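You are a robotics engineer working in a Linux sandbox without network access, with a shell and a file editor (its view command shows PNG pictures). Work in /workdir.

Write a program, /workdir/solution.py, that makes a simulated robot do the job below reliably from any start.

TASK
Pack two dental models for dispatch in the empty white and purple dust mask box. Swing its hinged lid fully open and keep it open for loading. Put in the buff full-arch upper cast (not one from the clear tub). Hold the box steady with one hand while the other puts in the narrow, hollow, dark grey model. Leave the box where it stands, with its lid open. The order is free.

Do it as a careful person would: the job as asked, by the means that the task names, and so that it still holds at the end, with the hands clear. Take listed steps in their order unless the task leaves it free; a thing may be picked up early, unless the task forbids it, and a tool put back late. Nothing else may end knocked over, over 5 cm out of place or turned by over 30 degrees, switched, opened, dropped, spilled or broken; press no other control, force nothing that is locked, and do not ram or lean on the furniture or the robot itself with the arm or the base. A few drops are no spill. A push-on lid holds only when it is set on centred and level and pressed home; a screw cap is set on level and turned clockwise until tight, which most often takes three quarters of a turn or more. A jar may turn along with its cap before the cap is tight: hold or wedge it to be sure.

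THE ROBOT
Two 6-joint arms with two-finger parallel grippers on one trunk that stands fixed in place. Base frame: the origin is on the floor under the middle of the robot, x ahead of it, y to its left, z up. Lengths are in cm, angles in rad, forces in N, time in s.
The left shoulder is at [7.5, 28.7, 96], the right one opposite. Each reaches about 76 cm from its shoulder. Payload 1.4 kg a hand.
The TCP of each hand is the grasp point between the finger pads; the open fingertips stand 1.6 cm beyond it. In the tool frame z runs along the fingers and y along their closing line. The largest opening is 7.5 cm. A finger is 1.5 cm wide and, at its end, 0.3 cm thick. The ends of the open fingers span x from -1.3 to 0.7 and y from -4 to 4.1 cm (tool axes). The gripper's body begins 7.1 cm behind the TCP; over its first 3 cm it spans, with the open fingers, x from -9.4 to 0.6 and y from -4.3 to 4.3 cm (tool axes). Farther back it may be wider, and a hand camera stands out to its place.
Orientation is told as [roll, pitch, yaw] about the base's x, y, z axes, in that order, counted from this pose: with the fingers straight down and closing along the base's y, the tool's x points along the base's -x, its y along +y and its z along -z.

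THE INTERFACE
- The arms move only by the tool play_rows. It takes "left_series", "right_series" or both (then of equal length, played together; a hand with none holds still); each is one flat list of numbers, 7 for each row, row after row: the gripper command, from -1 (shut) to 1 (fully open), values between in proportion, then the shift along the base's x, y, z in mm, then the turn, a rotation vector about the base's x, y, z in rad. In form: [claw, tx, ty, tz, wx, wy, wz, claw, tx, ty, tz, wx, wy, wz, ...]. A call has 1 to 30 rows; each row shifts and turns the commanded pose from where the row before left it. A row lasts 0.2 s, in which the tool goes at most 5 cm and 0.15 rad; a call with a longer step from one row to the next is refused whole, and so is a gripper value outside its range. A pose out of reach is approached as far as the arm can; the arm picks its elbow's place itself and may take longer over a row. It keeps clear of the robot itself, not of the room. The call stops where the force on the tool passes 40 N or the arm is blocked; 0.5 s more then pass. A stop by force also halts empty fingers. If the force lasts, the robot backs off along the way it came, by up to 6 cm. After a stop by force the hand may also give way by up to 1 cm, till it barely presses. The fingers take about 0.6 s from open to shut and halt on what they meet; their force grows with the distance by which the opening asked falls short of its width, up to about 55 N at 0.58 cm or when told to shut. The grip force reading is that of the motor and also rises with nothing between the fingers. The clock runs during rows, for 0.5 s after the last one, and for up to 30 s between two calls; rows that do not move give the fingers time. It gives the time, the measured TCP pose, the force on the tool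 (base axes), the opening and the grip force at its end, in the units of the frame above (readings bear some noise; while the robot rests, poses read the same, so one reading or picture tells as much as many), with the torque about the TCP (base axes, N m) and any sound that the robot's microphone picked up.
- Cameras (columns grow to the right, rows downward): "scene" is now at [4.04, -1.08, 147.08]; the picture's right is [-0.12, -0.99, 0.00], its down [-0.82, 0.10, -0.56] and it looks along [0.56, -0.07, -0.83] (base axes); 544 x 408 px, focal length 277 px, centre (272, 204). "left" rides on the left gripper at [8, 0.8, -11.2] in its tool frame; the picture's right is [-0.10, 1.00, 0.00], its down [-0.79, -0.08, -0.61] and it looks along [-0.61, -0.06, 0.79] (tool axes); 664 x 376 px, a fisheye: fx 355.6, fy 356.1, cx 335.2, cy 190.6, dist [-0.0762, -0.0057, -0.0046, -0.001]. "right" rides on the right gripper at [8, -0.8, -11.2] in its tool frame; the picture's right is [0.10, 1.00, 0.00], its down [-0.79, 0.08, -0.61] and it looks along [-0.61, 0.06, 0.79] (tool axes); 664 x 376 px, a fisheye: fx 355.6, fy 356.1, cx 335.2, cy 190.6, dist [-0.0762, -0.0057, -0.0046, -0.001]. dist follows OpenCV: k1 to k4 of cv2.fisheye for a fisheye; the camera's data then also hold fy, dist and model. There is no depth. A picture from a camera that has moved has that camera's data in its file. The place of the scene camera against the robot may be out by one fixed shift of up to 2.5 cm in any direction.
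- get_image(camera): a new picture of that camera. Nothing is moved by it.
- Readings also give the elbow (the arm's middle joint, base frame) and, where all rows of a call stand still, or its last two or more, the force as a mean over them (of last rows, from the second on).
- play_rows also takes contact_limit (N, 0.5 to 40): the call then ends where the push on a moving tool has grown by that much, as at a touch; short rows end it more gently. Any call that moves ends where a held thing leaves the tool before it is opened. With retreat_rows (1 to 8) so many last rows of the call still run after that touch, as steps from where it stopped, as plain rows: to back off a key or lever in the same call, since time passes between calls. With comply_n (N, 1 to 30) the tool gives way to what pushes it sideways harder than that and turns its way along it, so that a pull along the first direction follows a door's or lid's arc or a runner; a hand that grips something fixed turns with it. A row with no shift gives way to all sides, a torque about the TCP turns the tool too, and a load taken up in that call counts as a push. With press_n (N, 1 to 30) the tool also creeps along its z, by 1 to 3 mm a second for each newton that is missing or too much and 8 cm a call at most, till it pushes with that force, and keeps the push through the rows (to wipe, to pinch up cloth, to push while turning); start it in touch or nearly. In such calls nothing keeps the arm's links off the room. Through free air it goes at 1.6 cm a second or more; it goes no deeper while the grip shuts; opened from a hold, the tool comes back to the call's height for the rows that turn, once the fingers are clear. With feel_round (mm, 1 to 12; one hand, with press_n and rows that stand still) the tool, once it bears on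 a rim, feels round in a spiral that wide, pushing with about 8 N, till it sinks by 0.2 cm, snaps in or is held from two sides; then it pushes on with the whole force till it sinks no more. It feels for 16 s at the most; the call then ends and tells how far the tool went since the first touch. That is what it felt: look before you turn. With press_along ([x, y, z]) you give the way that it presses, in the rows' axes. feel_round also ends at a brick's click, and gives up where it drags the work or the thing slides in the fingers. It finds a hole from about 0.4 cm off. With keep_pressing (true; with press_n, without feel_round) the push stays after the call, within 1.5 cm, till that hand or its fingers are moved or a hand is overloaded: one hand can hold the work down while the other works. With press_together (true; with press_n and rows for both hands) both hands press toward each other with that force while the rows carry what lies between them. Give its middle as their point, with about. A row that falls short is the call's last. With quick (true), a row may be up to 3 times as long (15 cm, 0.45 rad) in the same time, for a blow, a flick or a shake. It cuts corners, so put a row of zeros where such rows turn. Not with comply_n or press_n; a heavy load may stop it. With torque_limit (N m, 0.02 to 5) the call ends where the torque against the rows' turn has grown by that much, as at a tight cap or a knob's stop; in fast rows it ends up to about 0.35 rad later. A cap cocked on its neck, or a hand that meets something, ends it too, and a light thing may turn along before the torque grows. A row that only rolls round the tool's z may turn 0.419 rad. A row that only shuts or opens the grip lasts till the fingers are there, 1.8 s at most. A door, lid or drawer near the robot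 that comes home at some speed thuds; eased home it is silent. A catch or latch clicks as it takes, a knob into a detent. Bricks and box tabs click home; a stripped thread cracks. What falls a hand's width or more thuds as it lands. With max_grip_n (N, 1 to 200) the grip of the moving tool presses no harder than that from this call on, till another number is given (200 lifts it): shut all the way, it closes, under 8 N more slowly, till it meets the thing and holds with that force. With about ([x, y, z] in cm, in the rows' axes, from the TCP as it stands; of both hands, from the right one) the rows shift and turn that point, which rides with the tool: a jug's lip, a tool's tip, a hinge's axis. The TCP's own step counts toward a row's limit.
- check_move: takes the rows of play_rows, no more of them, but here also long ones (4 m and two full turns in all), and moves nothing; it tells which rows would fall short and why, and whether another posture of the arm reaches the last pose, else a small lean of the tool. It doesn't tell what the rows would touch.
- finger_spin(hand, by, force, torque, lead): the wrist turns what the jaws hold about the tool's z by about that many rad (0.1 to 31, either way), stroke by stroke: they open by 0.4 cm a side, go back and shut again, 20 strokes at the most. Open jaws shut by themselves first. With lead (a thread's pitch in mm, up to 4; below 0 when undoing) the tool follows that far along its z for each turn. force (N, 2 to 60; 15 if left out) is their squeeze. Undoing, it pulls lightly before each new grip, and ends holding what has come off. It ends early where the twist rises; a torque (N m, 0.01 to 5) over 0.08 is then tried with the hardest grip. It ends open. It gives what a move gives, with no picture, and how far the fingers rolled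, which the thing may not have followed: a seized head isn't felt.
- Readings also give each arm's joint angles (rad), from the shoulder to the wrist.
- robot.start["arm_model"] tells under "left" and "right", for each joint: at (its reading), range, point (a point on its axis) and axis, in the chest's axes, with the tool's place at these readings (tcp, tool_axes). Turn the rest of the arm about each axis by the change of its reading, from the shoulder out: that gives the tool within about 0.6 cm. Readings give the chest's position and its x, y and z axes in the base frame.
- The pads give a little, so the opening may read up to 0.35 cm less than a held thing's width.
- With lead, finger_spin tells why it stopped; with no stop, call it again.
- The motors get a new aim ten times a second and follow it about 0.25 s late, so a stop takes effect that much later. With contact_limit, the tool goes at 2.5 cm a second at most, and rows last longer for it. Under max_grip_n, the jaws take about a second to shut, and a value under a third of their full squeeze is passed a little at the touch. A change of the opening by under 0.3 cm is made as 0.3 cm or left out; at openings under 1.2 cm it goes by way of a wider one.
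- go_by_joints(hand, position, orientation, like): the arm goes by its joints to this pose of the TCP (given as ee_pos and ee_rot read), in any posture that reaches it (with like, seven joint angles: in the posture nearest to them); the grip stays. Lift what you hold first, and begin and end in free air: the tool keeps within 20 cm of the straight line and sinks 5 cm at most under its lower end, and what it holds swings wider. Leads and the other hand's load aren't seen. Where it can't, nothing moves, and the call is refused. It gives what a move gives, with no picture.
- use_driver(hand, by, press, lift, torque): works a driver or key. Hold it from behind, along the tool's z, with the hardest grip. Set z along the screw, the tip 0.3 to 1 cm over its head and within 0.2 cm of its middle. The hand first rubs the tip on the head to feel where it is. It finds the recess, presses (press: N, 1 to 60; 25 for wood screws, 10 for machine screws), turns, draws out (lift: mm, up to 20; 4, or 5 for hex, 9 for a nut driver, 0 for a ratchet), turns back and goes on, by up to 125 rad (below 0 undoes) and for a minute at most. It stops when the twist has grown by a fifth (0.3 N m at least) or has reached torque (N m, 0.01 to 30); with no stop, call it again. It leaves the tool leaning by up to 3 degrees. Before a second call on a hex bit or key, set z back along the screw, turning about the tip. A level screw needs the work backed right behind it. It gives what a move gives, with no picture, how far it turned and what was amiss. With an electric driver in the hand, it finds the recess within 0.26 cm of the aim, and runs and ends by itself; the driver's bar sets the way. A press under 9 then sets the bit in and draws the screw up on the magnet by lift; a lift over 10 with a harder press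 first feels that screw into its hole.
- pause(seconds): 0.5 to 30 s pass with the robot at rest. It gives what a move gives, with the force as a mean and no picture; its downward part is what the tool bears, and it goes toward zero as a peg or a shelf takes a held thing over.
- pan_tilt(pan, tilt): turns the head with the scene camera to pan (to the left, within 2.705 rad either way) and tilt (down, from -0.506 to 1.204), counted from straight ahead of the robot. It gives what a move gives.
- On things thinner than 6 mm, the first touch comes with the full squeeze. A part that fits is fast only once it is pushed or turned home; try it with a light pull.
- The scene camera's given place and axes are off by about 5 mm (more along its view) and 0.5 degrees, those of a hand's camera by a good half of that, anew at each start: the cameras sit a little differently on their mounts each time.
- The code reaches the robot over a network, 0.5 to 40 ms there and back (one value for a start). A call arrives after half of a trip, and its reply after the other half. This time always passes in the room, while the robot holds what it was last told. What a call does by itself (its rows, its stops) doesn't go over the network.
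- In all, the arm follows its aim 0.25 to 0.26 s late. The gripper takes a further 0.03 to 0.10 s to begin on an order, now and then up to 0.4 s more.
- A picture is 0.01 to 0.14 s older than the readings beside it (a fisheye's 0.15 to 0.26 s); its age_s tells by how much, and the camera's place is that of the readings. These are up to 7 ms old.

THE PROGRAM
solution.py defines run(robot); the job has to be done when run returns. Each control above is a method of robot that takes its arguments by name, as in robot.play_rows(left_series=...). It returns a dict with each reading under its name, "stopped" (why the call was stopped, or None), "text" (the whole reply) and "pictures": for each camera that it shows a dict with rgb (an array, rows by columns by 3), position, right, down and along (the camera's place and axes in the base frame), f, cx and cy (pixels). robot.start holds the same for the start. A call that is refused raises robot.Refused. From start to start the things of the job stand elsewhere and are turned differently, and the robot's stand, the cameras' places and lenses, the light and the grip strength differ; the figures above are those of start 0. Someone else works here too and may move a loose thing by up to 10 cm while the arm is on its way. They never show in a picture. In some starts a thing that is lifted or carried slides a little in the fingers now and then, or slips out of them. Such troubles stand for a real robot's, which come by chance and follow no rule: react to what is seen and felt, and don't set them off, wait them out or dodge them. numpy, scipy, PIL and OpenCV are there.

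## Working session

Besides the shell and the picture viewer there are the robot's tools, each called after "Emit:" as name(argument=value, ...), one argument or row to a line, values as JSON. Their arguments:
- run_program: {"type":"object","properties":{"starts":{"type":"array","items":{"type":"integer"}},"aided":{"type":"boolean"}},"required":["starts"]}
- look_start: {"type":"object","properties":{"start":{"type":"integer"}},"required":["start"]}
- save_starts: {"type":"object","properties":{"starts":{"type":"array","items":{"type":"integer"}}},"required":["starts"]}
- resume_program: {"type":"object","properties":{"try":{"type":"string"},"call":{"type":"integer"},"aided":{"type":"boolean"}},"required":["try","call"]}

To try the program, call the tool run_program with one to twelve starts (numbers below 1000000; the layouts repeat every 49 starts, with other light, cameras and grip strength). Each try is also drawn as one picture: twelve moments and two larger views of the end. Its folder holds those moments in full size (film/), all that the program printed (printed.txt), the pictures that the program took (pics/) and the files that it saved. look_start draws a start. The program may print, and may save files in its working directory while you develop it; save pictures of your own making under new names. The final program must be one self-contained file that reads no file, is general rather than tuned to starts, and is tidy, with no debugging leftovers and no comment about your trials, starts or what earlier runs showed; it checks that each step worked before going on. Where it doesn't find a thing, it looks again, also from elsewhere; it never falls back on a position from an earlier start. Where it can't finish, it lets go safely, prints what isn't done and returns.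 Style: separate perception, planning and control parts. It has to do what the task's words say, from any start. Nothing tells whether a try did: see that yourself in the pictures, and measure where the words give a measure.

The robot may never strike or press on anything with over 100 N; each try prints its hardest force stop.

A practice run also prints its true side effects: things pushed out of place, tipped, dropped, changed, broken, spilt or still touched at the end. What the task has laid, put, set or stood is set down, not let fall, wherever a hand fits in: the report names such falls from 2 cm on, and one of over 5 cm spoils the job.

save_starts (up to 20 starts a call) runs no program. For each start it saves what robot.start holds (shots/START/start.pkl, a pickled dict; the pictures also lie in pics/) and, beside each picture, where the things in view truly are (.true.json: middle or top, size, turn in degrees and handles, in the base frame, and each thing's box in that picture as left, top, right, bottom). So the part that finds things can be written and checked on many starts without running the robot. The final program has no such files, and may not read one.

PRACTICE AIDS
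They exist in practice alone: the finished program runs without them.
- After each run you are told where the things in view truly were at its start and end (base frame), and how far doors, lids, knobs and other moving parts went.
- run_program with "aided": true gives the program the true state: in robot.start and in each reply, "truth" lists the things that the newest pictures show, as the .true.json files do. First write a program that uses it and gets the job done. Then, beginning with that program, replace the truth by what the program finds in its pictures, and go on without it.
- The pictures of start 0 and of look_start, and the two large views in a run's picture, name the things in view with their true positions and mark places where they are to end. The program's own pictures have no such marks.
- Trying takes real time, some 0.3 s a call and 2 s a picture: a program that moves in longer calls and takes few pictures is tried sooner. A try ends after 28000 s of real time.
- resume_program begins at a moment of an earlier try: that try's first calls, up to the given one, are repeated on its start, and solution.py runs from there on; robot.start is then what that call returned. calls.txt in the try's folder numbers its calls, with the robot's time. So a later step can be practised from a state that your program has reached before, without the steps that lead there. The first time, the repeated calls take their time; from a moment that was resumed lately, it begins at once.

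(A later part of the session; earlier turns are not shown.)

```bash
cd /workdir && cat src/a_geom.py src/d_control.py
```

```text
"""Pack two dental models into the dust mask box.

The lid lies flush on the box, so one hand backs the box while a finger of the other drags the
lid's edge up; a fingertip then swings the lid to its stop. The cast is set down inside, and the
dark model follows while the other hand pinches the box by its wall.

Parts: geometry, perception, planning, control, and the job that joins them.
Lengths are in cm and angles in rad. A pose is a pair (position, rotation matrix).
"""
from dataclasses import dataclass, replace
from functools import cached_property, lru_cache, partial

import cv2
import numpy as np
from scipy import ndimage
from scipy.spatial import ConvexHull
from scipy.spatial.transform import Rotation

# =====================================================================================
# Geometry: the arms, the hand and the things of the job
# =====================================================================================

SIDES = ("left", "right")
OTHER = {"left": "right", "right": "left"}
JOINT_SIGN = {"left": -1.0, "right": 1.0}
SHOULDER = {"left": np.array([6.0, 30.0, 96.0]), "right": np.array([6.0, -30.0, 96.0])}
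SHOULDER_OFFSET, UPPER_ARM, FOREARM, WRIST_LINK, FOREARM_BEND = 2.0, 26.4, 25.225, 7.4, 1.811
WRIST_IN_TOOL = np.array([-4.4, 0.0, -16.63])
JOINT_LOW = np.array([-2.583, -1.536, 0.035, -1.536, 0.035, -2.059])
JOINT_HIGH = np.array([3.019, 2.059, 3.054, 1.536, 3.107, 2.059])
FINGERS_DOWN = np.diag([-1.0, 1.0, -1.0])
FULL_GAP = 7.5
TIP = np.array([-0.4, 0.0, 1.65])
LENS = np.array([8.0, 0.0, -11.2])
LENS_AXIS = np.array([-0.61, 0.0, 0.79])
UP = np.array([0.0, 0.0, 1.0])

# Sections through one finger: tool z, least and greatest tool x, thickness.
FINGER = np.array([[1.65, -1.1, 0.3, 0.35], [0.0, -2.6, 0.4, 0.7], [-2.0, -4.4, 0.55, 1.15],
                   [-4.0, -6.7, 0.7, 2.0], [-5.5, -9.6, 0.8, 2.7], [-7.2, -9.8, 0.9, 2.8]])

BENCH_Z = 74.0
HALF_LENGTH, HALF_WIDTH, RIM, CARD = 9.25, 4.6, 6.8, 0.13
LID_DEPTH = 2 * HALF_WIDTH
LID_STOP = np.radians(110)


def unit(v):
    v = np.asarray(v, float)
    return v / np.maximum(np.linalg.norm(v, axis=-1, keepdims=True), 1e-9)


def rotation(vector):
    """Matrices for rotation vectors of any leading shape."""
    vector = np.asarray(vector, float)
    return Rotation.from_rotvec(vector.reshape(-1, 3)).as_matrix().reshape(vector.shape + (3,))


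def rotation_vector(matrix):
    return Rotation.from_matrix(matrix).as_rotvec()


def about(axis, angle):
    """Matrices that turn by the given angles about coordinate axis 0, 1 or 2."""
    angle = np.asarray(angle, float)
    matrix = np.zeros(angle.shape + (3, 3))
    i, j = (axis + 1) % 3, (axis + 2) % 3
    matrix[..., axis, axis] = 1
    matrix[..., i, i] = matrix[..., j, j] = np.cos(angle)
    matrix[..., j, i] = np.sin(angle)
    matrix[..., i, j] = -np.sin(angle)
    return matrix


def turned(matrix, vector):
    return (matrix @ np.asarray(vector, float)[..., None])[..., 0]


def transposed(matrix):
    return np.swapaxes(matrix, -1, -2)


def compose(outer, inner):
    return outer[0] + turned(outer[1], inner[0]), outer[1] @ inner[1]


def inverse(pose):
    back = transposed(pose[1])
    return -turned(back, pose[0]), back


def carried(pose, points):
    """Points given in the frame of a pose (or of many poses), seen from outside it."""
    return points @ transposed(pose[1]).astype(points.dtype) + pose[0][..., None, :].astype(points.dtype)


def tip_of(pose):
    return pose[0] + turned(pose[1], TIP)


def wrapped(angle):
    return (angle + np.pi) % (2 * np.pi) - np.pi


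def tool_axes(heading, lean, sway, roll):
    """Tool axes that lean outward along a heading, sway to its side and roll about the fingers."""
    return about(2, heading) @ about(1, -np.asarray(lean)) @ about(0, sway) @ FINGERS_DOWN @ about(2, roll)


def joints_for(side, pose):
    """Joint angles for tool poses, and how many cm the arm could still stretch."""
    position, axes = pose
    sign = JOINT_SIGN[side]
    wrist = position + axes @ WRIST_IN_TOOL - SHOULDER[side]
    heading = np.arctan2(wrist[..., 1], wrist[..., 0])
    cos, sin = np.cos(heading)[..., None], np.sin(heading)[..., None]
    outward = axes[..., 0, :] * cos + axes[..., 1, :] * sin
    across = axes[..., 1, :] * cos - axes[..., 0, :] * sin
    pitch = np.arctan2(axes[..., 2, 2], outward[..., 2])
    out = np.hypot(wrist[..., 0], wrist[..., 1]) - SHOULDER_OFFSET - WRIST_LINK * np.cos(pitch)
    up = wrist[..., 2] - WRIST_LINK * np.sin(pitch)
    span, slope = np.hypot(out, up), np.arctan2(up, out)
    excess = UPPER_ARM ** 2 - FOREARM ** 2
    at_shoulder = np.arccos(np.clip((span ** 2 + excess) / (2 * UPPER_ARM * span), -1, 1))
    at_wrist = np.arccos(np.clip((span ** 2 - excess) / (2 * FOREARM * span), -1, 1))
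    lift = np.pi / 2 - slope - at_shoulder
    elbow = FOREARM_BEND - lift - slope + at_wrist
    joints = np.stack([sign * heading, lift, elbow, np.pi / 2 - lift - elbow - pitch,
                       np.pi / 2 - sign * np.arcsin(np.clip(across[..., 2], -1, 1)),
                       sign * np.arctan2(across[..., 0], across[..., 1])], -1)
    return joints, UPPER_ARM + FOREARM - span


def arm_chain(side, joints):
    """The tool pose at these joint angles, and the points and directions along the arm."""
    q = np.moveaxis(np.asarray(joints, float), -1, 0)
    sign = JOINT_SIGN[side]
    plane = about(2, sign * q[0])
    outward, across = plane[..., 0], plane[..., 1]

    def rising(angle):
        return outward * np.cos(angle)[..., None] + UP * np.sin(angle)[..., None]

    pitch = np.pi / 2 - q[1] - q[2] - q[3]
    elbow = SHOULDER[side] + SHOULDER_OFFSET * outward + UPPER_ARM * rising(np.pi / 2 - q[1])
    knuckle = elbow + FOREARM * rising(FOREARM_BEND - q[1] - q[2])
    wrist = knuckle + WRIST_LINK * rising(pitch)
    axes = tool_axes(sign * q[0], pitch + np.pi / 2, -sign * (q[4] - np.pi / 2), sign * q[5])
    links = dict(elbow=elbow, knuckle=knuckle, wrist=wrist, across=across, back=rising(pitch + np.pi / 2))
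    return (wrist - axes @ WRIST_IN_TOOL, axes), links


def pose_at(side, joints):
    return arm_chain(side, joints)[0]


ARM_RADII = np.array([4.2, 4.2, 4.4, 4.4, 4.2, 4.2, 4.0, 4.0])


def arm_balls(link):
    """Centres of the balls (of ARM_RADII) that cover the wrist motors and the forearm."""
    wrist, knuckle, elbow = link["wrist"], link["knuckle"], link["elbow"]
    return np.stack([wrist + 4 * link["back"], wrist + 7.5 * link["back"],
                     knuckle + 3.5 * link["across"], knuckle - 3.5 * link["across"],
                     (wrist + knuckle) / 2 + 2 * link["back"]]
                    + [knuckle + share * (elbow - knuckle) for share in (0.25, 0.5, 0.75)], -2)


def finger_section(z):
    return [np.interp(-z, -FINGER[:, 0], FINGER[:, k]) for k in (1, 2, 3)]


def outline(low, high, z, spacing):
    """Points round a rectangle in a plane of constant z, corners included."""
    xs, ys = (np.linspace(a, b, int(np.ceil((b - a) / spacing)) + 1) for a, b in zip(low, high))
    return [(x, y, z) for x in xs for y in ys if x in xs[[0, -1]] or y in ys[[0, -1]]]


@dataclass(frozen=True)
class Cloud:
    """Balls in the frame of a tool or thing; those of no radius are points on its surface."""
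    centres: np.ndarray
    radii: np.ndarray

    @staticmethod
    def of(balls):
        balls = np.array(balls, np.float32)
        return Cloud(balls[:, :3], balls[:, 3])

    def part(self, keep):
        return Cloud(self.centres[keep], self.radii[keep])

    def joined(self, points):
        return Cloud(np.vstack([self.centres, np.float32(points)]), np.pad(self.radii, (0, len(points))))


@lru_cache(maxsize=None)
def hand_cloud(gap, spacing=0.9):
    """The hand's surface, padded more the farther it lies from the fingertips."""
    points = []
    for z in np.linspace(FINGER[0, 0], FINGER[-2, 0], int(7.2 / spacing) + 1):
        low, high, thick = finger_section(z)
        step = spacing * (1.0 if z > -2 else 1.5)
        if gap < 0.5:
            points += outline((low, -thick - gap / 2), (high, thick + gap / 2), z, step)
        else:
            finger = outline((low, gap / 2), (high, gap / 2 + thick), z, step)
            points += finger + [(x, -y, z) for x, y, z in finger]
    for z in (-7.2, -9.4):
        points += outline((-9.5, -4.4), (0.7, 4.4), z, 1.7 * spacing)
    balls = [(*point, 0.04 * max(-point[2], 0)) for point in points]
    balls += [(x, 0, -8.6, 1.8) for x in (-7.5, -4.4, -1.3)] + [(-8, 0, -10.5, 2.6)]
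    balls += [(-4.4, 0, z, 3.8) for z in (-11, -13.5, -16, -18.5)]
    balls += [(x, 0, -13, 1.4) for x in np.arange(-1, 7, 1.5)]
    balls += [(8.3, y, -12.5, 2.3) for y in (-0.8, 0.8)]
    return Cloud.of(balls)


@lru_cache(maxsize=None)
def hand_bulk(gap):
    """A few large balls that cover the hand."""
    finger = [(-0.8, 0.6, 1.3), (-1.7, -1.8, 2.3), (-1.4, -4.6, 2.5), (-5, -4.8, 2.8)]
    return Cloud.of([(x, sign * (gap / 2 + 0.3), z, radius) for x, z, radius in finger for sign in (-1, 1)]
                    + [(x, y, -8, 3.1) for x in (-7.4, -1.6) for y in (-2.2, 2.2)]
                    + [(-4.4, 0, -12.5, 3.6), (-4.4, 0, -17, 3.6), (2.5, 0, -13, 1.8), (5.5, 0, -13, 1.8),
                       (8.3, 0, -12.5, 2.7)])


def coordinates(pose, points):
    """The x, y and z of points carried by many poses, each as an array of poses by points."""
    position, axes = pose
    moved = (np.float32(axes).reshape(-1, 3) @ np.float32(points).T).reshape(len(position), 3, -1)
    moved += np.float32(position)[..., None]
    return moved[:, 0], moved[:, 1], moved[:, 2]


def corner_distance(*beyond):
    """Signed distance to a solid, from how far a point lies beyond each of its perpendicular faces."""
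    return np.sqrt(sum(np.maximum(part, 0) ** 2 for part in beyond)) + np.minimum(np.maximum.reduce(beyond), 0)


class Field:
    """Signed distances to a solid, kept on a grid that leaves room all round it."""

    def __init__(self, solid, corner, step):
        outside, inside = (ndimage.distance_transform_edt(part) for part in (~solid, solid))
        self.values = np.float32(step * np.where(solid, 0.5 - inside, outside - 0.5))
        self.corner, self.step = corner, step

    def __call__(self, *point):
        cells = (np.clip((value - float(low)) / self.step + 0.5, 0, count - 1).astype(np.intp)
                 for value, low, count in zip(point, self.corner, self.values.shape))
        return self.values[tuple(cells)]


class Shape:
    """A dental model as outlines stacked on one another, with the pairs of places where it can be gripped.

    Its frame lies in its middle, with z up as it usually stands.
    """
    MIDDLE = 1.3

    def __init__(self, name, levels, outlines, grips, gap):
        self.name, self.gap = name, gap
        outlines = np.array(outlines, float)
        heights = np.broadcast_to(np.array(levels)[:, None, None], outlines.shape[:2] + (1,))
        self.corners = np.concatenate([outlines, heights - self.MIDDLE], -1)
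        halves = (self.corners + np.roll(self.corners, 1, axis=1)) / 2
        self.skin = np.concatenate([self.corners, halves]).reshape(-1, 3)
        self.grips = np.array(grips, float) - [0, 0, self.MIDDLE]
        self.field = self._field()
        self.rests = self._rests()

    def _field(self, step=0.2, reach=7.0):
        count = int(2 * reach / step) + 1
        solid = np.zeros((count,) * 3, np.uint8)
        levels = self.corners[:, 0, 2]
        for layer, z in zip(solid, np.linspace(-reach, reach, count)):
            if levels[0] - step / 2 <= z <= levels[-1] + step / 2:
                ring = np.apply_along_axis(lambda values: np.interp(z, levels, values), 0, self.corners[..., :2])
                cv2.fillPoly(layer, [np.round((ring + reach) / step).astype(np.int32)], 1)
        return Field(solid.T > 0, [-reach] * 3, step)

    def _rests(self):
        """The ways it can lie on a level top, as poses over that top; the usual one comes first."""
        faces = ConvexHull(self.skin).equations
        downs = []
        for face in faces[np.argsort(-faces[:, 3])]:
            if (-face[3] * faces[:, :3] @ face[:3] + faces[:, 3]).max() < 0.03:
                if all(face[:3] @ down < 0.9 for down in downs + [-UP]):
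                    downs.append(face[:3])
        turns = [Rotation.align_vectors([-UP], [down])[0].as_matrix() for down in [-UP] + downs]
        return [(-UP * (self.skin @ turn[2]).min(), turn) for turn in turns]


CAST = Shape("buff cast", (0, 1.5, 2.7), [
    [(-1.0, 2.9), (0.7, 2.4), (1.7, 1.6), (2.6, 0.1), (3.0, -1.8), (2.75, -3.0), (2.2, -2.8),
     (1.4, -1.6), (0.2, -1.7), (-1.0, -2.4), (-1.8, -2.1), (-2.8, -0.8), (-2.6, 0.6), (-2.0, 1.8)],
    [(-0.6, 2.2), (0.7, 2.1), (1.7, 1.55), (2.5, 0.2), (3.1, -1.4), (3.0, -2.85), (2.2, -2.9),
     (1.5, -1.7), (0.1, -1.4), (-1.1, -2.0), (-2.0, -1.9), (-2.6, -1.3), (-2.3, 0.2), (-1.6, 1.6)],
    [(-0.4, 1.5), (0.4, 1.2), (1.4, 0.7), (2.15, 0.0), (2.7, -1.6), (3.1, -2.9), (2.65, -3.0),
     (2.2, -1.1), (0.4, 0.0), (-1.2, -1.1), (-1.8, -1.5), (-2.0, -1.4), (-1.6, 0.1), (-1.0, 1.2)]],
    grips=[[(-2.7, -0.9, 1.6), (2.5, 0.3, 1.6)], [(-2.3, -1.55, 1.6), (2.1, 1.0, 1.6)],
           [(-1.8, -2.1, 1.6), (1.6, 1.65, 1.6)], [(-1.2, -2.35, 1.6), (0.6, 2.35, 1.6)],
           [(0.0, 0.6, 0.0), (0.0, 0.6, 2.7)]], gap=FULL_GAP)

MODEL = Shape("dark model", (0, 1.2, 2.85), [
    [(-0.55, 3.35), (1.05, 3.25), (0.9, 1.4), (0.85, 0.6), (0.9, -0.45),
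     (1.4, -3.2), (0.1, -3.5), (-1.0, -1.3), (-1.4, 0.6), (-1.1, 2.5)],
    [(-1.0, 3.7), (1.35, 3.6), (1.1, 1.9), (1.0, 0.9), (1.2, -0.4),
     (1.8, -3.1), (0.0, -3.3), (-1.2, -1.2), (-1.5, 0.6), (-1.3, 2.6)],
    [(0.1, 4.0), (1.6, 3.2), (0.8, 2.05), (0.95, 0.6), (1.4, -0.6),
     (2.1, -2.6), (0.8, -3.1), (0.1, -1.7), (-0.6, 0.3), (-0.9, 2.7)]],
    grips=[[(-1.45, 0.4, 1.9), (1.05, 0.7, 1.9)], [(-1.3, 2.5, 1.7), (1.15, 2.45, 1.7)],
           [(-0.7, -2.05, 1.7), (1.5, -1.4, 1.7)], [(0.0, 0.5, 0.0), (0.0, 0.5, 2.85)]], gap=5.0)


@dataclass(frozen=True)
class Box:
    """The box on the bench. Its frame: x along it, y from the lid's free edge to the hinge, z up."""
    x: float
    y: float
    yaw: float
    lid: float = 0.0

    @property
    def pose(self):
        return np.array([self.x, self.y, BENCH_Z]), about(2, self.yaw)

    @property
    def middle(self):
        return np.array([self.x, self.y, BENCH_Z + RIM / 2])


def lid_pose(angle):
    """The lid in the box's frame. Its own y runs from -LID_DEPTH to the hinge, its z out of its top."""
    angle = np.asarray(angle, float)
    return np.broadcast_to([0.0, HALF_WIDTH, RIM], angle.shape + (3,)), about(0, -angle)


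def walls_distance(x, y, z):
    """Distance to the box's walls, in the box's frame."""
    ring = corner_distance(np.abs(x) - (HALF_LENGTH - CARD / 2), np.abs(y) - (HALF_WIDTH - CARD / 2))
    return corner_distance(np.abs(ring) - CARD / 2, z - RIM)


def lid_distance(x, y, z):
    """Distance to the lid, in the lid's frame."""
    return corner_distance(np.abs(x) - HALF_LENGTH, np.abs(y + HALF_WIDTH) - HALF_WIDTH, np.abs(z - CARD / 2) - CARD / 2)

# =====================================================================================
# Control: the arms follow ways in joint space, each joint led by its friction
# =====================================================================================

JOINT_FRICTION = np.radians([0.17, 0.76, 0.38, 0.29, 0.39, 0.29])
ROWS_PER_CALL = 30


class Setback(Exception):
    """A step did not work out."""


def turn_between(first_axes, second_axes):
    return rotation_vector(second_axes @ transposed(first_axes))


class Arm:
    """What one arm was last told, and how its joints trail that."""

    def __init__(self, side, pose):
        self.side, self.aim, self.claw = side, pose, 1.0
        self.heading, self.sag = np.zeros(6), np.zeros(6)

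    def rows(self, way):
        """One row for each posture of a way after its first."""
        rows = []
        for before, joints in zip(way, way[1:]):
            self.heading = np.where(np.abs(joints - before) > 5e-4, np.sign(joints - before), self.heading)
            pose = pose_at(self.side, joints + self.sag + JOINT_FRICTION * self.heading)
            rows.append(np.concatenate([10 * (pose[0] - self.aim[0]), turn_between(self.aim[1], pose[1])]))
            self.aim = pose
        return np.array(rows)

    def learn(self, joints):
        """Take note of where a free motion came to rest."""
        lead = wrapped(joints_for(self.side, self.aim)[0] - joints)
        self.sag = np.clip(lead - JOINT_FRICTION * self.heading, -0.06, 0.06)


class Body:
    """The robot's arms, grippers and cameras."""

    def __init__(self, robot):
        self.robot, self.reading = robot, robot.start
        self.arms = {side: Arm(side, self.pose(side)) for side in SIDES}

    def pose(self, side):
        return (np.array(self.reading[f"{side}_ee_pos"], float),
                Rotation.from_euler("xyz", self.reading[f"{side}_ee_rot"]).as_matrix() @ FINGERS_DOWN)

    def joints(self, side):
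        return np.delete(np.array(self.reading[f"{side}_joint angles"], float), 2)

    def gap(self, side):
        return float(self.reading[f"{side}_finger_gap"])

    def picture(self, camera):
        return self.robot.get_image(camera=camera)["pictures"][camera]

    def turn_head(self, pan, tilt):
        self.reading = self.robot.pan_tilt(pan=pan, tilt=tilt)

    def _play(self, rows, **options):
        """Play rows of the hands together, splitting any that is too long."""
        longest = np.max([np.maximum(np.linalg.norm(part[:, :3], axis=1) / 48, np.linalg.norm(part[:, 3:], axis=1) / 0.145)
                          for part in rows.values()], 0)
        pieces = np.maximum(np.ceil(longest), 1).astype(int)
        series = {side: np.insert((part / pieces[:, None]).repeat(pieces, 0), 0, self.arms[side].claw, axis=1)
                  for side, part in rows.items()}
        for begin in range(0, pieces.sum(), ROWS_PER_CALL):
            call = {f"{side}_series": part[begin:begin + ROWS_PER_CALL].ravel().tolist() for side, part in series.items()}
            self.reading = self.robot.play_rows(**call, **options)
            if self.reading["stopped"]:
                for side in rows:
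                    self.arms[side].aim = self.pose(side)
                    self.arms[side].heading, self.arms[side].sag = np.zeros(6), np.zeros(6)
                raise Setback(f"a move was stopped: {self.reading['stopped']}")

    def follow(self, ways, pace=3.5, free=True):
        """Move along ways given as equally many postures for each side, at a pace in cm a row, gently at both ends."""
        knots = np.arange(len(next(iter(ways.values()))))
        fine = np.linspace(0, knots[-1], 40 * knots[-1] + 1)

        def postures(side, at):
            return np.stack([np.interp(at, knots, column) for column in np.array(ways[side]).T], 1)

        travel = np.zeros(len(fine) - 1)
        for side in ways:
            place, axes = pose_at(side, postures(side, fine))
            travel = np.max([travel, np.linalg.norm(np.diff(place, axis=0), axis=1),
                             28 * np.linalg.norm(turn_between(axes[:-1], axes[1:]), axis=1)], 0)
        done = np.cumsum(travel)
        effort = np.concatenate([[0], np.cumsum(travel / np.minimum(pace, 0.6 + 0.3 * np.minimum(done, done[-1] - done)) + 1e-9)])
        at = np.interp(np.linspace(0, effort[-1], int(effort[-1]) + 2), effort, fine)
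        self._play({side: self.arms[side].rows(postures(side, np.append(at, at[-1]))) for side in ways})
        for side in ways if free else ():
            self.arms[side].learn(self.joints(side))

    def settle(self, goals, within=0.15):
        """Nudge free arms until their fingertips read as at the goal postures."""
        for _ in range(3):
            ways = {side: [self.joints(side), goal] for side, goal in goals.items()
                    if np.linalg.norm(tip_of(pose_at(side, goal)) - tip_of(self.pose(side))) > within}
            if ways:
                self.follow(ways)

    def set_gap(self, gaps, force=200, rows=2):
        """Open or shut fingers to these gaps, pressing no harder than force."""
        for side, gap in gaps.items():
            self.arms[side].claw = 2 * gap / FULL_GAP - 1
        self._play({side: np.zeros((rows, 6)) for side in gaps}, max_grip_n=force)
```

```bash
cd /workdir && cat src/e_job.py
```

```text
# =====================================================================================
# The job
# =====================================================================================

PARK = {side: joints_for(side, (np.array([20.0, 48 * sign, 105]), tool_axes(0.9 * sign, 0.2, 0, 0)))[0]
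        for side, sign in zip(SIDES, (1, -1))}
HEAD_AIMS = ((0.0, 0.85), (0.3, 0.75), (-0.3, 0.95))
GRIP_FORCE = {CAST: 30, MODEL: 22}
OPEN_ENOUGH = LID_STOP - np.radians(6)
WIDE_ENOUGH_FOR_A_FINGER = 0.35
EMPTY_GAP = 0.7
MOST_STEPS = 14


class Worker:
    """What is known of the bench, and the ways to move over it and to look at it."""

    def __init__(self, robot):
        self.body = Body(robot)
        self.rng = np.random.default_rng(0)
        self.box, self.clutter, self.things, self.packed = None, None, {}, []
        self.offsets = dict.fromkeys(SIDES, NO_OFFSET)
        self.sightings = {side: [] for side in SIDES}
        self.head_offset = NO_OFFSET
        self.mounts = dict.fromkeys(SIDES, np.zeros(3))
        self.gaps = dict.fromkeys(SIDES, FULL_GAP)
        self.loads = dict.fromkeys(SIDES)

    def room(self):
        return Room(self.box, dict(self.offsets), dict(self.things), self.clutter,
                    {side: (self.body.joints(side), self.gaps[side]) for side in SIDES})

    def joints(self, side, pose):
        return joints_for(side, self.offsets[side].read(pose))[0]

    def true_pose(self, side):
        return self.offsets[side].true(self.body.pose(side))

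    def on_box(self, pose):
        return compose(self.box.pose, pose)

    # ------------------------------------------------------------ moving

    def travel(self, side, goal):
        """Take an arm to a posture by a clear way."""
        start = self.body.joints(side)
        if np.abs(goal - start).max() > 0.04:
            way, cost = plan_path(self.room(), side, start, goal, self.gaps[side], self.rng, self.loads[side])
            if cost > 15:
                raise Setback(f"no clear way for the {side} arm")
            self.body.follow({side: way})

    def glide(self, goals, pace=1.0, within=None, free=True):
        """Take hands straight to true poses, and nudge them to within a tolerance where one is given."""
        ways = {}
        for side, goal in goals.items():
            here = self.true_pose(side)
            shares = np.linspace(0, 1, 5)[:, None]
            ways[side] = self.joints(side, (here[0] + shares * (goal[0] - here[0]),
                                            rotation(shares * turn_between(here[1], goal[1])) @ here[1]))
            ways[side][0] = self.body.joints(side)
        self.body.follow(ways, pace, free)
        if within:
            self.body.settle({side: way[-1] for side, way in ways.items()}, within)

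    def open_to(self, gaps):
        gaps = {side: gap for side, gap in gaps.items() if gap != self.gaps[side]}
        if gaps:
            self.body.set_gap(gaps)
            self.gaps.update(gaps)

    def park(self):
        if self.box is None:
            self.body.follow({side: [self.body.joints(side), PARK[side]] for side in SIDES})
        for side in sorted(SIDES, key=lambda side: -self.body.pose(side)[0][2]) if self.box else ():
            self.travel(side, PARK[side])

    def go_look(self, side, target, distance, toward=None):
        pose, _ = plan_look(self.room(), side, target, distance, self.gaps[side], self.rng, toward, self.loads[side])
        self.travel(side, self.joints(side, pose))

    # ------------------------------------------------------------ looking

    def view(self, camera):
        room = self.room()
        arms = [room.bulk(side, *room.arms[side]) for side in SIDES if side != camera]
        picture = self.body.picture(camera)
        if camera not in SIDES:
            return View(picture, arms=arms)
        tool, gap = self.body.pose(camera), self.body.gap(camera)
        if not self.sightings[camera]:
            self.mounts[camera] = mount_shift([View(picture, tool, gap)])
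        return View(picture, tool, gap, self.mounts[camera], arms)

    def usual_offset(self, side):
        """A hand's offset, averaged over all its sightings of the box."""
        sightings = self.sightings[side]
        weights = [1 / (0.15 ** 2 + sighting.doubt ** 2) for sighting in sightings]
        return Offset(np.average([sighting.offset.shift for sighting in sightings], 0, weights),
                      np.average([sighting.offset.turn for sighting in sightings], 0, weights))

    def map_bench(self, view):
        """Find the models that are still to be packed, and the clutter, in a picture of the head camera."""
        top = Top(view, self.head_offset, self.box, (22, -62), (98, 66), 0.2)
        for shape in (CAST, MODEL):
            find = None if shape in self.packed else top.best_find(shape, self.box)
            if find:
                self.things[shape] = find.pose
        self.clutter = top.clutter(self.box, self.things)

    def spot_box(self, lids):
        """Search the whole bench for the box with the head camera, turning the head if need be."""
        for aim in HEAD_AIMS:
            self.body.turn_head(*aim)
            view = self.view("scene")
            sighting = search_box(view, self.head_offset, lids)
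            if sighting:
                return view, sighting.box
        raise Setback("the box is not to be seen")

    def calibrate(self):
        """Find the shut box, and measure by it how the hands and the head truly lie against their readings."""
        view, box = self.spot_box([0.0])
        self.box = replace(box, lid=0.0)
        self.map_bench(view)
        views = {}
        for side in SIDES:
            self.go_look(side, self.box.middle, 25)
            views[side] = self.view(side)
        sightings = align_hands(views, self.box)
        self.park()
        view = self.view("scene")
        box = replace(sightings["left"].box, lid=0.0)
        overview = BoxFitter(view).fit(box, NO_OFFSET, spread_of(0.01, 0.03, 0.002, 1.3, 0.006))
        if min(sighting.share for sighting in (overview, *sightings.values())) < 0.65:
            raise Setback("the cameras do not agree on the box")
        self.box, self.head_offset = box, overview.offset
        for side, sighting in sightings.items():
            self.offsets[side] = sighting.offset
            self.sightings[side].append(replace(sighting, doubt=0.4))
        self.map_bench(view)

    def survey(self):
        """Measure the box, its lid and what lies on the bench anew with the head camera."""
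        view = self.view("scene")
        sighting = track_box(view, self.head_offset, self.box)
        if not sighting:
            view, box = self.spot_box([0.0, 0.6, LID_STOP])
            sighting = track_box(view, self.head_offset, box)
        if not sighting:
            raise Setback("the box was lost from sight")
        self.move_box(sighting.box)
        self.offsets = {side: self.usual_offset(side) for side in SIDES}
        self.map_bench(view)

    def move_box(self, box):
        """Take note of the box's new pose; what is packed goes with it."""
        change = compose(box.pose, inverse(self.box.pose))
        self.things.update({shape: compose(change, self.things[shape]) for shape in self.packed})
        self.box = replace(box, lid=float(np.clip(box.lid, 0, LID_STOP)))

    def sight_box(self, side, nudged=False):
        """Refit a hand's offset to the box in its picture, and the box too where it may have been nudged."""
        spread = spread_of(0.7, 0.07, 0.04, 0.3, 0.018) if nudged else spread_of(0.01, 0.001, 0.04, 0.5, 0.02)
        sighting = BoxFitter(self.view(side)).fit(self.box, self.usual_offset(side), spread, 3)
        if sighting.share > 0.62 and sighting.support > 40:
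            self.move_box(sighting.box)
            self.offsets[side] = sighting.offset
            if not nudged:
                self.sightings[side].append(sighting)
            return
        overview = BoxFitter(self.view("scene")).fit(self.box, self.head_offset, spread_of(0.5, 0.05, 0.04))
        if overview.share < 0.55 or overview.support < 25:
            raise Setback("the box is not where it was")
        self.move_box(overview.box)

    def sight_thing(self, side, shape, middle, least_fit=0.68):
        """Whether a hand's camera sees a thing on the bench round a place."""
        top = Top(self.view(side), self.offsets[side], self.box, middle[:2] - 20, middle[:2] + 20, 0.12)
        finds = [find for find in top.finds(shape) if find.fit > least_fit and np.linalg.norm(find.pose[0] - middle) < 15]
        if finds:
            self.things[shape] = finds[0].pose
        return bool(finds)

    def sight_in_box(self, camera, shape):
        """Whether a camera sees a thing lie in the box."""
        place = seen_in_box(self.view(camera), self.offsets.get(camera, self.head_offset), self.box, shape)
        if place is not None:
            self.things[shape] = place, self.things.get(shape, self.box.pose)[1]
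            self.packed.append(shape)
        return place is not None

    def look_into_box(self, side, shape):
        self.go_look(side, self.box.middle - 2 * UP, 24)
        return self.sight_in_box(side, shape)

    def search(self, shape):
        """Look for a lost thing: in the box, with the head turned, then all round the box with the hands."""
        for side in SIDES:
            if self.look_into_box(side, shape):
                return
            self.park()
        for aim in HEAD_AIMS[::-1]:
            self.body.turn_head(*aim)
            self.map_bench(self.view("scene"))
        for side, sign in zip(SIDES, (1, -1)):
            for step in ((5, 14), (-14, 5), (-8, 25)):
                if shape in self.things:
                    return
                middle = self.box.middle + [step[0], sign * step[1], Shape.MIDDLE - RIM / 2]
                self.go_look(side, middle, 28)
                self.sight_thing(side, shape, middle, 0.75)
            self.park()


class Job(Worker):
    """The steps of the job, each tried again after a setback."""

    def __init__(self, robot):
        super().__init__(robot)
        self.exits, self.sources = dict.fromkeys(SIDES), dict.fromkeys(SIDES)
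        self.squeeze = 1.2

    # ------------------------------------------------------------ the lid

    def crack_lid(self):
        """Lift the lid a little way between the shut fingers of both hands."""
        crack = plan_crack(self.room(), self.rng)
        contacts = crack.contacts

        def poses(advance, angle=None, away=0.0):
            return {side: self.on_box(shifted(contact.following(self.box.lid if angle is None else angle),
                                              advance * contact.press + away * contact.away))
                    for side, contact in contacts.items()}

        self.open_to(dict.fromkeys(SIDES, 0.0))
        for side in SIDES:
            self.travel(side, self.joints(side, poses(-1.2, away=1.2)[side]))
            self.sight_box(side)
        self.glide(poses(-1.2, away=0.2), within=0.15)
        self.exits = {side: self.box.pose[1] @ (contact.away - contact.press) for side, contact in contacts.items()}
        self.glide(poses(-0.6), within=0.3)
        advance = -0.6
        while advance < 1.8:
            before, advance = poses(advance), advance + 0.3
            self.body.follow({side: [self.joints(side, before[side]), self.joints(side, pose)]
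                              for side, pose in poses(advance).items()}, free=False)
            held_back = sum((tip_of(pose) - tip_of(self.true_pose(side))) @ self.box.pose[1] @ contacts[side].press
                            for side, pose in poses(advance).items())
            if held_back > self.squeeze:
                break
        steps = [poses(advance, angle) for angle in np.linspace(self.box.lid, crack.angle, 7)]
        self.body.follow({side: [self.joints(side, step[side]) for step in steps] for side in SIDES}, 0.5, free=False)
        self.body.follow({side: [self.joints(side, steps[-1][side]), self.joints(side, pose)]
                          for side, pose in poses(-1.2, crack.angle, 0.8).items()}, 0.7)
        self.exits = dict.fromkeys(SIDES)
        self.box = replace(self.box, lid=crack.angle)
        self.squeeze = min(self.squeeze + 0.4, 2.4)

    def swing_lid(self):
        """Push the lid from below toward its stop."""
        stroke = plan_stroke(self.room(), self.rng)
        side = stroke.side
        self.open_to({side: 0.0})
        self.go_look(side, self.box.middle + 3 * UP, 24, self.on_box(stroke.entry)[1])
        self.sight_box(side)
        self.travel(side, self.joints(side, self.on_box(stroke.entry)))
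        way = [self.joints(side, self.on_box(pose)) for pose in stroke.poses + [stroke.leave]]
        self.body.follow({side: [self.body.joints(side)] + way[:-1]}, 0.8)
        self.body.settle({side: way[-2]}, 0.5)
        self.body.follow({side: [self.body.joints(side), way[-1]]})
        self.box = replace(self.box, lid=min(stroke.angle, LID_STOP))

    # ------------------------------------------------------------ the models

    def pick(self, side, shape, spot):
        """Take a thing from the bench, and give the plan by which it was taken."""
        def pose(step):
            return compose(self.things[shape], shifted(transfer.pick.pose, step * transfer.pick.out))

        def look():
            if not self.sight_thing(side, shape, self.things[shape][0]):
                del self.things[shape]
                raise Setback(f"the {shape.name} is not where it was")

        self.open_to({side: FULL_GAP})
        self.go_look(side, self.things[shape][0], 22)
        look()
        self.open_to({side: shape.gap})
        for _ in range(4):
            transfer = plan_transfer(self.room(), side, shape, self.rng, spot)
            planned = carried(self.things[shape], shape.skin)
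            self.travel(side, self.joints(side, pose(4.5)))
            look()
            if np.abs(carried(self.things[shape], shape.skin) - planned).max() < 1.2:
                break
        self.glide({side: pose(3.0)}, within=0.2)
        self.exits[side] = 4.5 * self.things[shape][1] @ transfer.pick.out
        self.glide({side: pose(0.0)}, within=0.3)
        self.body.set_gap({side: 0.0}, GRIP_FORCE[shape], 3)
        if abs(self.body.gap(side) - transfer.width) > 1.2:
            raise Setback(f"the fingers did not shut well on the {shape.name}")
        self.sources[side] = pose(0.0), self.exits[side]
        self.gaps[side], self.loads[side] = release_gap(transfer.width), carried(transfer.held, shape.skin)
        self.exits[side] = 4.5 * UP
        del self.things[shape]
        self.leave(side)
        self.check_grip(side, shape)
        return transfer

    def check_grip(self, side, shape):
        if self.body.gap(side) < EMPTY_GAP:
            raise Setback(f"the {shape.name} is not in the fingers")

    def place(self, side, shape, transfer):
        """Set a held thing down in the box and draw the fingers out."""
        def pose(step):
            return self.on_box(shifted(transfer.place.pose, step * transfer.place.out))

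        self.travel(side, self.joints(side, pose(8.0)))
        self.check_grip(side, shape)
        self.sight_box(side, nudged=shape is MODEL)
        self.glide({side: pose(6.0)}, within=0.25)
        self.exits[side] = 8.0 * self.box.pose[1] @ transfer.place.out
        self.glide({side: pose(0.0)}, within=0.5)
        self.check_grip(side, shape)
        self.loads[side] = None
        self.leave(side)
        position, axes = compose(pose(0.0), transfer.held)
        self.things[shape] = position - UP * transfer.fall, axes

    def put_back(self, side):
        """Set a held thing down where it was taken from."""
        pose, step = self.sources[side]
        self.travel(side, self.joints(side, shifted(pose, 4.5 * UP)))
        self.glide({side: shifted(pose, 0.3 * UP)})
        self.loads[side], self.exits[side] = None, step
        self.leave(side)

    def steady(self, side, hold):
        """Pinch a wall of the box, or press on its rim."""
        def pose(step):
            return self.on_box(shifted(hold.move.pose, step * hold.move.out))

        self.open_to({side: hold.gap})
        self.travel(side, self.joints(side, pose(4.0)))
        self.sight_box(side)
        self.glide({side: pose(3.0)}, within=0.2)
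        self.exits[side] = 4.0 * self.box.pose[1] @ hold.move.out
        if hold.gap:
            self.glide({side: pose(0.0)}, within=0.25)
            self.body.set_gap({side: 0.0}, 6, 3)
            self.glide({side: shifted(pose(0.0), -0.5 * UP)}, free=False)
        else:
            self.glide({side: pose(-0.8)}, free=False)

    def leave(self, side):
        """Draw a hand back from what it touches, letting go unless it carries a thing."""
        step, self.exits[side] = self.exits[side], None
        if step is not None:
            if self.loads[side] is None:
                self.body.set_gap({side: self.gaps[side]})
            self.glide({side: shifted(self.true_pose(side), step)})

    def pack(self, shape):
        """Put a thing into the box and see that it lies there. The cast leaves the model its end of the box."""
        spot = None
        if shape is CAST and MODEL in self.things:
            later = plan_roles(self.room().without(CAST), MODEL, self.rng, True).transfer
            spot = np.copysign(5.0, -compose(later.place.pose, later.held)[0][0])
        roles = plan_roles(self.room(), shape, self.rng, shape is MODEL, spot)
        side = roles.side
        if roles.hold:
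            self.steady(OTHER[side], roles.hold)
        self.place(side, shape, self.pick(side, shape, spot))
        self.sight_in_box(side, shape)
        self.leave(OTHER[side])
        if not self.look_into_box(side, shape) and shape not in self.packed:
            del self.things[shape]

    # ------------------------------------------------------------ the whole

    def undone(self):
        lid = [] if self.box and self.box.lid > OPEN_ENOUGH else ["open the lid"]
        return lid + [f"put in the {shape.name}" for shape in (CAST, MODEL) if shape not in self.packed]

    def next_step(self):
        shape = MODEL if CAST in self.packed else CAST
        if self.box.lid < WIDE_ENOUGH_FOR_A_FINGER:
            self.crack_lid()
        elif self.box.lid < OPEN_ENOUGH:
            self.swing_lid()
        elif shape in self.things:
            self.pack(shape)
        else:
            self.search(shape)

    def stand_back(self):
        """Set down what is still held, let go of the box and take both arms out of the picture."""
        for side in sorted(SIDES, key=lambda side: self.loads[side] is None):
            if self.loads[side] is not None and self.body.gap(side) < EMPTY_GAP:
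                self.loads[side], self.gaps[side] = None, 0.0
            self.leave(side)
            if self.loads[side] is not None:
                self.put_back(side)
        self.park()

    def run(self):
        for steps_left in range(MOST_STEPS, -1, -1):
            try:
                self.stand_back()
                if self.sightings["left"]:
                    self.survey()
                else:
                    self.calibrate()
                if not (steps_left and self.undone()):
                    break
                self.next_step()
            except (Setback, self.body.robot.Refused) as setback:
                print("Setback:", setback)
        for step in self.undone():
            print("Not done:", step)


def run(robot):
    Job(robot).run()
```

```bash
cd /workdir && sed -n 1,300p src/c_plan.py
```

```text
# =====================================================================================
# Planning: poses and paths are found by search; a cost of 1 is the edge of what is sound
# =====================================================================================

AXES_LOW, AXES_HIGH = [-0.5, -1.2, -2.0], [1.6, 1.2, 2.0]
PAD_SPOT = np.array([-0.7, 0.0, 0.6])
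PINCH_GAP = 2.8

# The top edges of the box: outward normal, distance from the middle, half length.
EDGES = {"front": (np.array([0.0, -1, 0]), HALF_WIDTH, HALF_LENGTH), "hinge": (np.array([0.0, 1, 0]), HALF_WIDTH, HALF_LENGTH),
         "head": (np.array([1.0, 0, 0]), HALF_LENGTH, HALF_WIDTH), "foot": (np.array([-1.0, 0, 0]), HALF_LENGTH, HALF_WIDTH)}

# The long edges of the shut fingers: where each begins at the tip, and its direction.
TIP_CORNERS, _BEHIND = (np.array([(x, sign * thick, z) for x in (low, high) for sign in (-1, 1)])
                        for z, low, high, thick in FINGER[[0, 2]])
FINGER_LINES = unit(_BEHIND - TIP_CORNERS)


def shortfall(value, wanted, least):
    """0 where a value is as wanted, 1 where it is just bearable, and rising steeply beyond."""
    share = np.maximum((wanted - value) / (wanted - least), 0)
    return np.minimum(share, 1) ** 2 + 12 * np.maximum(share - 1, 0)


def angle_between(a, b):
    return np.arccos(np.clip((unit(a) * unit(b)).sum(-1), -1, 1))


def shifted(pose, step):
    return pose[0] + step, pose[1]


def stacked(poses):
    return np.concatenate([pose[0] for pose in poses]), np.concatenate([pose[1] for pose in poses])


def first(pose):
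    return pose[0][0], pose[1][0]


def repeated(pose, count=1):
    return np.broadcast_to(pose[0], (count, 3)), np.broadcast_to(pose[1], (count, 3, 3))


class Search:
    """Differential evolution. The trial maps rows of parameters to their costs and what they stand for."""

    def __init__(self, trial, low, high, rng, size=64, seeds=()):
        self.trial, self.low, self.high, self.rng = trial, np.array(low, float), np.array(high, float), rng
        rows = np.vstack([rng.uniform(low, high, (6 * size, len(low))), *seeds])
        costs = np.concatenate([trial(part)[0] for part in np.array_split(rows, 6)])
        best = np.argsort(costs)[:size]
        self.rows, self.costs = rows[best], costs[best]

    @property
    def cost(self):
        return float(self.costs.min())

    def advance(self, rounds, enough=0.0):
        rng, size = self.rng, len(self.rows)
        for _ in range(rounds):
            if self.cost < enough:
                break
            leaders = self.rows[np.argsort(self.costs)[rng.integers(0, size // 6, size)]]
            one, two = self.rows[rng.integers(0, size, (2, size))]
            rows = self.rows + rng.uniform(0.3, 0.9, (size, 1)) * (leaders - self.rows + one - two)
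            rows = np.where(rng.random(rows.shape) < rng.uniform(0.5, 1.0, (size, 1)), rows, self.rows)
            rows = (self.rows + np.clip(2 * rows - self.rows, 2 * self.low - self.rows, 2 * self.high - self.rows)) / 2
            costs = self.trial(rows)[0]
            better = costs < self.costs
            self.rows[better], self.costs[better] = rows[better], costs[better]
        return self

    def result(self):
        return self.trial(self.rows[[np.argmin(self.costs)]])[1](self.cost)


def best_of(searches, rounds):
    """Run the searches side by side, drop the worse half again and again, and give the winner's result."""
    while True:
        searches = sorted((search.advance(rounds) for search in searches), key=lambda search: search.cost)
        if len(searches) == 1:
            return searches[0].result()
        searches = searches[:len(searches) // 2]


@dataclass(frozen=True)
class Room:
    """What the planner knows: the box, each hand's offset, loose things, other clutter and resting arms."""
    box: Box
    offsets: dict
    things: dict
    clutter: Field = None
    arms: dict = None

    def without(self, shape):
        return replace(self, things={other: pose for other, pose in self.things.items() if other is not shape})

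    def axes(self, side, target, angles):
        """Tool axes for lean, sway and roll as seen from the shoulder toward a target."""
        away = target - SHOULDER[side]
        return tool_axes(np.arctan2(away[..., 1], away[..., 0]), *angles.T)

    def posture(self, side, pose):
        """The joint angles for true poses, and what their nearness to the arm's limits costs."""
        joints, spare = joints_for(side, self.offsets[side].read(pose))
        room = np.minimum(joints - JOINT_LOW, JOINT_HIGH - joints).min(-1)
        return joints, shortfall(spare, 1.5, 0.25) + shortfall(room, 0.2, 0.05)

    def bulk(self, side, joints, gap):
        """Large balls round an arm and its hand."""
        pose, link = arm_chain(side, joints)
        hand = hand_bulk(gap)
        return (np.concatenate([carried(self.offsets[side].true(pose), hand.centres), arm_balls(link)], -2),
                np.concatenate([hand.radii, ARM_RADII]))

    def distances(self, locate, lid):
        """The distances of points to each obstacle; locate gives their coordinates in any frame."""
        point = locate((np.zeros(3), np.eye(3)))
        found = {"bench": point[2] - BENCH_Z, "walls": walls_distance(*locate(self.box.pose)),
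                 "lid": lid_distance(*locate(compose(self.box.pose, lid_pose(lid))))}
        if self.clutter:
            found["clutter"] = self.clutter(*point)
        found.update((shape, shape.field(*locate(pose))) for shape, pose in self.things.items())
        return found

    def gaps(self, pose, cloud, lid=None):
        """The gaps between the balls of a cloud, at many poses, and each obstacle."""
        found = self.distances(lambda frame: coordinates(compose(inverse(frame), pose), cloud.centres),
                               self.box.lid if lid is None else lid)
        return {name: distance - cloud.radii for name, distance in found.items()}

    def arm_gap(self, side, joints, gap, lid=None):
        """The least gap from the forearm to the room, and from the arm to the other arm, less its margin."""
        balls = arm_balls(arm_chain(side, joints)[1])
        found = self.distances(lambda frame: np.moveaxis(carried(inverse(frame), balls), -1, 0),
                               self.box.lid if lid is None else lid)
        least = np.min([(distance - ARM_RADII).min(1) for distance in found.values()], 0)
        if self.arms:
            other = self.bulk(OTHER[side], *self.arms[OTHER[side]])
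            least = np.minimum(least, apart(self.bulk(side, joints, gap), other) - 1.0)
        return least

    def cost(self, side, pose, gap, wanted=1.0, least=0.4, cloud=None, lid=None, touch=None):
        """What poses cost for reach and closeness. touch maps an obstacle to the tool z beyond which it may be met."""
        cloud = cloud or hand_cloud(gap)
        joints, cost = self.posture(side, pose)
        gaps = self.gaps(pose, cloud, lid)
        for name, z in (touch or {}).items():
            gaps[name] = gaps[name] + 9 * (cloud.centres[:, 2] > z)
        gaps["bench"] += np.where(cloud.centres[:, 2] > 0, 0.4, 0).astype(np.float32)
        return cost + crowding(gaps, wanted, least) + shortfall(self.arm_gap(side, joints, gap, lid), wanted + 0.7, least)


def crowding(gaps, wanted, least):
    near = np.minimum.reduce(list(gaps.values()))
    return shortfall(near.min(1), wanted, least) + 0.2 * np.maximum(least - near, 0).sum(1)


def apart(one, other):
    """The least gap between two sets of balls."""
    a, b = np.float32(one[0]), np.float32(other[0])
    squares = (a * a).sum(-1)[..., :, None] + (b * b).sum(-1)[..., None, :] - 2 * a @ transposed(b)
    return (np.sqrt(np.maximum(squares, 0)) - np.float32(one[1][:, None] + other[1])).min((-1, -2))


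def over_poses(costs, count):
    """Join the costs of several poses of each of count candidates."""
    costs = costs.reshape(-1, count)
    return costs.max(0) + 0.3 * costs.mean(0)


# ---------------------------------------------------------------- free motion

def plan_path(room, side, start, goal, gap, rng, load=None):
    """Joint angles along a clear way between two postures, and its cost."""
    cloud = hand_cloud(gap, 1.5)
    cloud = cloud if load is None else cloud.joined(load)

    def clearance(joints):
        pose = room.offsets[side].true(pose_at(side, joints))
        near = np.minimum.reduce(list(room.gaps(pose, cloud).values()))
        return np.minimum(near.min(1), room.arm_gap(side, joints, gap)), pose[0]

    end_gaps, ends = clearance(np.array([start, goal]))

    def judge(joints):
        gaps, places = clearance(joints.reshape(-1, 6))
        wanted = (end_gaps - 0.15 + 0.35 * np.linalg.norm(places[:, None] - ends, axis=-1)).min(1).clip(None, 2.5)
        cost = shortfall(gaps - wanted, 0, -0.15 - 0.4 * np.maximum(wanted, 0)) + shortfall(places[:, 0], 17, 12)
        cost += shortfall(joints_for(side, pose_at(side, joints.reshape(-1, 6)))[1], 0.25, 0.1)
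        cost += shortfall(joints.reshape(-1, 6)[:, 2], 0.4, 0.3)
        travel = np.linalg.norm(np.diff(places.reshape(joints.shape[:2] + (3,)), axis=1), axis=-1)
        return over_poses(cost.reshape(len(joints), -1).T, len(joints)), travel.sum(1)

    def through(knots, count):
        shares = ((np.arange(count) + 1) / count)[:, None]
        legs = knots[:, :-1, None] + shares * np.diff(knots, axis=1)[:, :, None]
        return legs.reshape(len(knots), -1, 6)

    def trial(rows, count):
        vias = np.clip(np.array([start, goal]) + rows.reshape(-1, 2, 6), JOINT_LOW + 0.04, JOINT_HIGH - 0.04)
        knots = np.concatenate([np.broadcast_to(start, (len(rows), 1, 6)), vias, np.broadcast_to(goal, (len(rows), 1, 6))], 1)
        cost, travel = judge(through(knots, count))
        return cost + 0.004 * travel + 0.1 * np.abs(np.diff(knots, axis=1)).sum((1, 2)), lambda _: knots[0]

    best = judge(through(np.array([[start, goal]]), 60))[0][0], np.array([start, goal])
    for count, scale in ((8, 0.25), (14, 0.5), (20, 0.9)):
        if best[0] < 0.3:
            break
        search = Search(lambda rows: trial(rows, count), [-scale] * 12, [scale] * 12, rng, 36,
                        [rng.normal(size=(40, 12)) * scale / 4])
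        knots = search.advance(40).result()
        best = min(best, (judge(through(knots[None], 40))[0][0], knots), key=lambda pair: pair[0])
    return best[1], best[0]


def plan_look(room, side, target, distance, gap, rng, toward=None, load=None):
    """A true pose from which the hand's camera sees a target above the fingers, and its cost."""
    cloud = hand_cloud(gap, 1.5)
    cloud = cloud if load is None else cloud.joined(load)

    def trial(rows):
        axes = room.axes(side, target, rows[:, :3])
        sight = unit(LENS_AXIS + np.stack([rows[:, 3], rows[:, 4], 0.2 + 0 * rows[:, 3]], 1))
        pose = target - turned(axes, LENS + sight * distance * rows[:, 5:]), axes
        line = turned(axes, sight)
        cost = room.cost(side, pose, gap, 3.5, 1.5, cloud) + shortfall(-line[:, 2], 0.75, 0.3)
        cost += (rows[:, 5] - 1) ** 2 * 4 + (rows[:, 3] - 0.25) ** 2 * 2 + rows[:, 4] ** 2
        cost += 0.05 * (rows[:, 1:3] ** 2).sum(1) if toward is None else 0.3 * ((axes - toward) ** 2).sum((1, 2))
        return cost, lambda total: (first(pose), total)

    return Search(trial, AXES_LOW + [0, -0.3, 0.85], AXES_HIGH + [0.5, 0.3, 1.6], rng, 40).advance(30).result()


# ---------------------------------------------------------------- the lid

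def edge_point(name, along):
    """Points on a top edge of the box; along runs with the box's x or y."""
    normal, distance, _ = EDGES[name]
    return normal * distance + np.abs(normal[[1, 0, 2]]) * along[:, None] + UP * (RIM + CARD)


def lean_on_edge(point, normal, axes, depth):
    """Lay the shut fingers across a level edge with their tip some depth below it, on the normal's side.

    Gives the pose, how far the touching face leans from upright over the edge, and the cost of a poor overlap.
    """
    corners, lines = TIP_CORNERS @ transposed(axes), FINGER_LINES @ transposed(axes)
    below = (depth + turned(axes, TIP)[:, 2])[:, None] - corners[..., 2]
    runs = below / np.maximum(lines[..., 2], 0.1)
    crossings = corners + runs[..., None] * lines
    pick = np.arange(len(axes)), np.argmin(crossings @ normal, 1)
    slope = np.arctan2(-lines[pick] @ normal, lines[pick][:, 2])
    cost = shortfall(below[pick], 1.2, 0.6) + shortfall(runs[pick], 1.6, 0.9) + shortfall(runs[pick], 2.8, 4.0)
    return (point - crossings[pick], axes), slope, cost


@dataclass(frozen=True)
class Contact:
    """Shut fingers on an edge of the box (box frame): their pose, the place they touch, and how they press and let go."""
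    pose: tuple
    point: np.ndarray
    press: np.ndarray
    away: np.ndarray

    def following(self, angle):
        """The pose that keeps the touched place of the lid once the lid has opened by an angle."""
        on_lid = self.point - lid_pose(0.0)[0]
        return shifted(self.pose, turned(lid_pose(angle)[1], on_lid) - on_lid)


@dataclass(frozen=True)
class Crack:
    contacts: dict
    angle: float
    cost: float


def plan_crack(room, rng):
    """Both hands squeeze the top of the shut box between them and lift the lid by friction."""
    room = replace(room, arms=None)
    to_box = inverse(room.box.pose)

    def trial(rows, edges):
        angle = rows[:, 0]
        own = dict(zip(SIDES, (rows[:, 1:7], rows[:, 7:])))
        points = {side: edge_point(edges[side], own[side][:, 0] * (EDGES[edges[side]][2] - 0.7)) for side in SIDES}
        cost, contacts, bulks = shortfall(angle, 0.7, 0.3) * 0.5, {}, []
        for side in SIDES:
            _, depth, down = own[side][:, :3].T
            normal, point = EDGES[edges[side]][0], points[side]
            axes = to_box[1] @ room.axes(side, carried(room.box.pose, point), own[side][:, 3:])
            pose, slope, overlap = lean_on_edge(point, normal, axes, depth)
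            away = normal * np.cos(slope)[:, None] + UP * np.sin(slope)[:, None]
            press = unit(points[OTHER[side]] - point)
            cost = cost + overlap + shortfall((EDGES[edges[side]][2] - 0.7) * (1 - np.abs(own[side][:, 0])), 1.0, 0.1)
            if edges[side] == "hinge":
                press = unit(press - UP * down[:, None])
```

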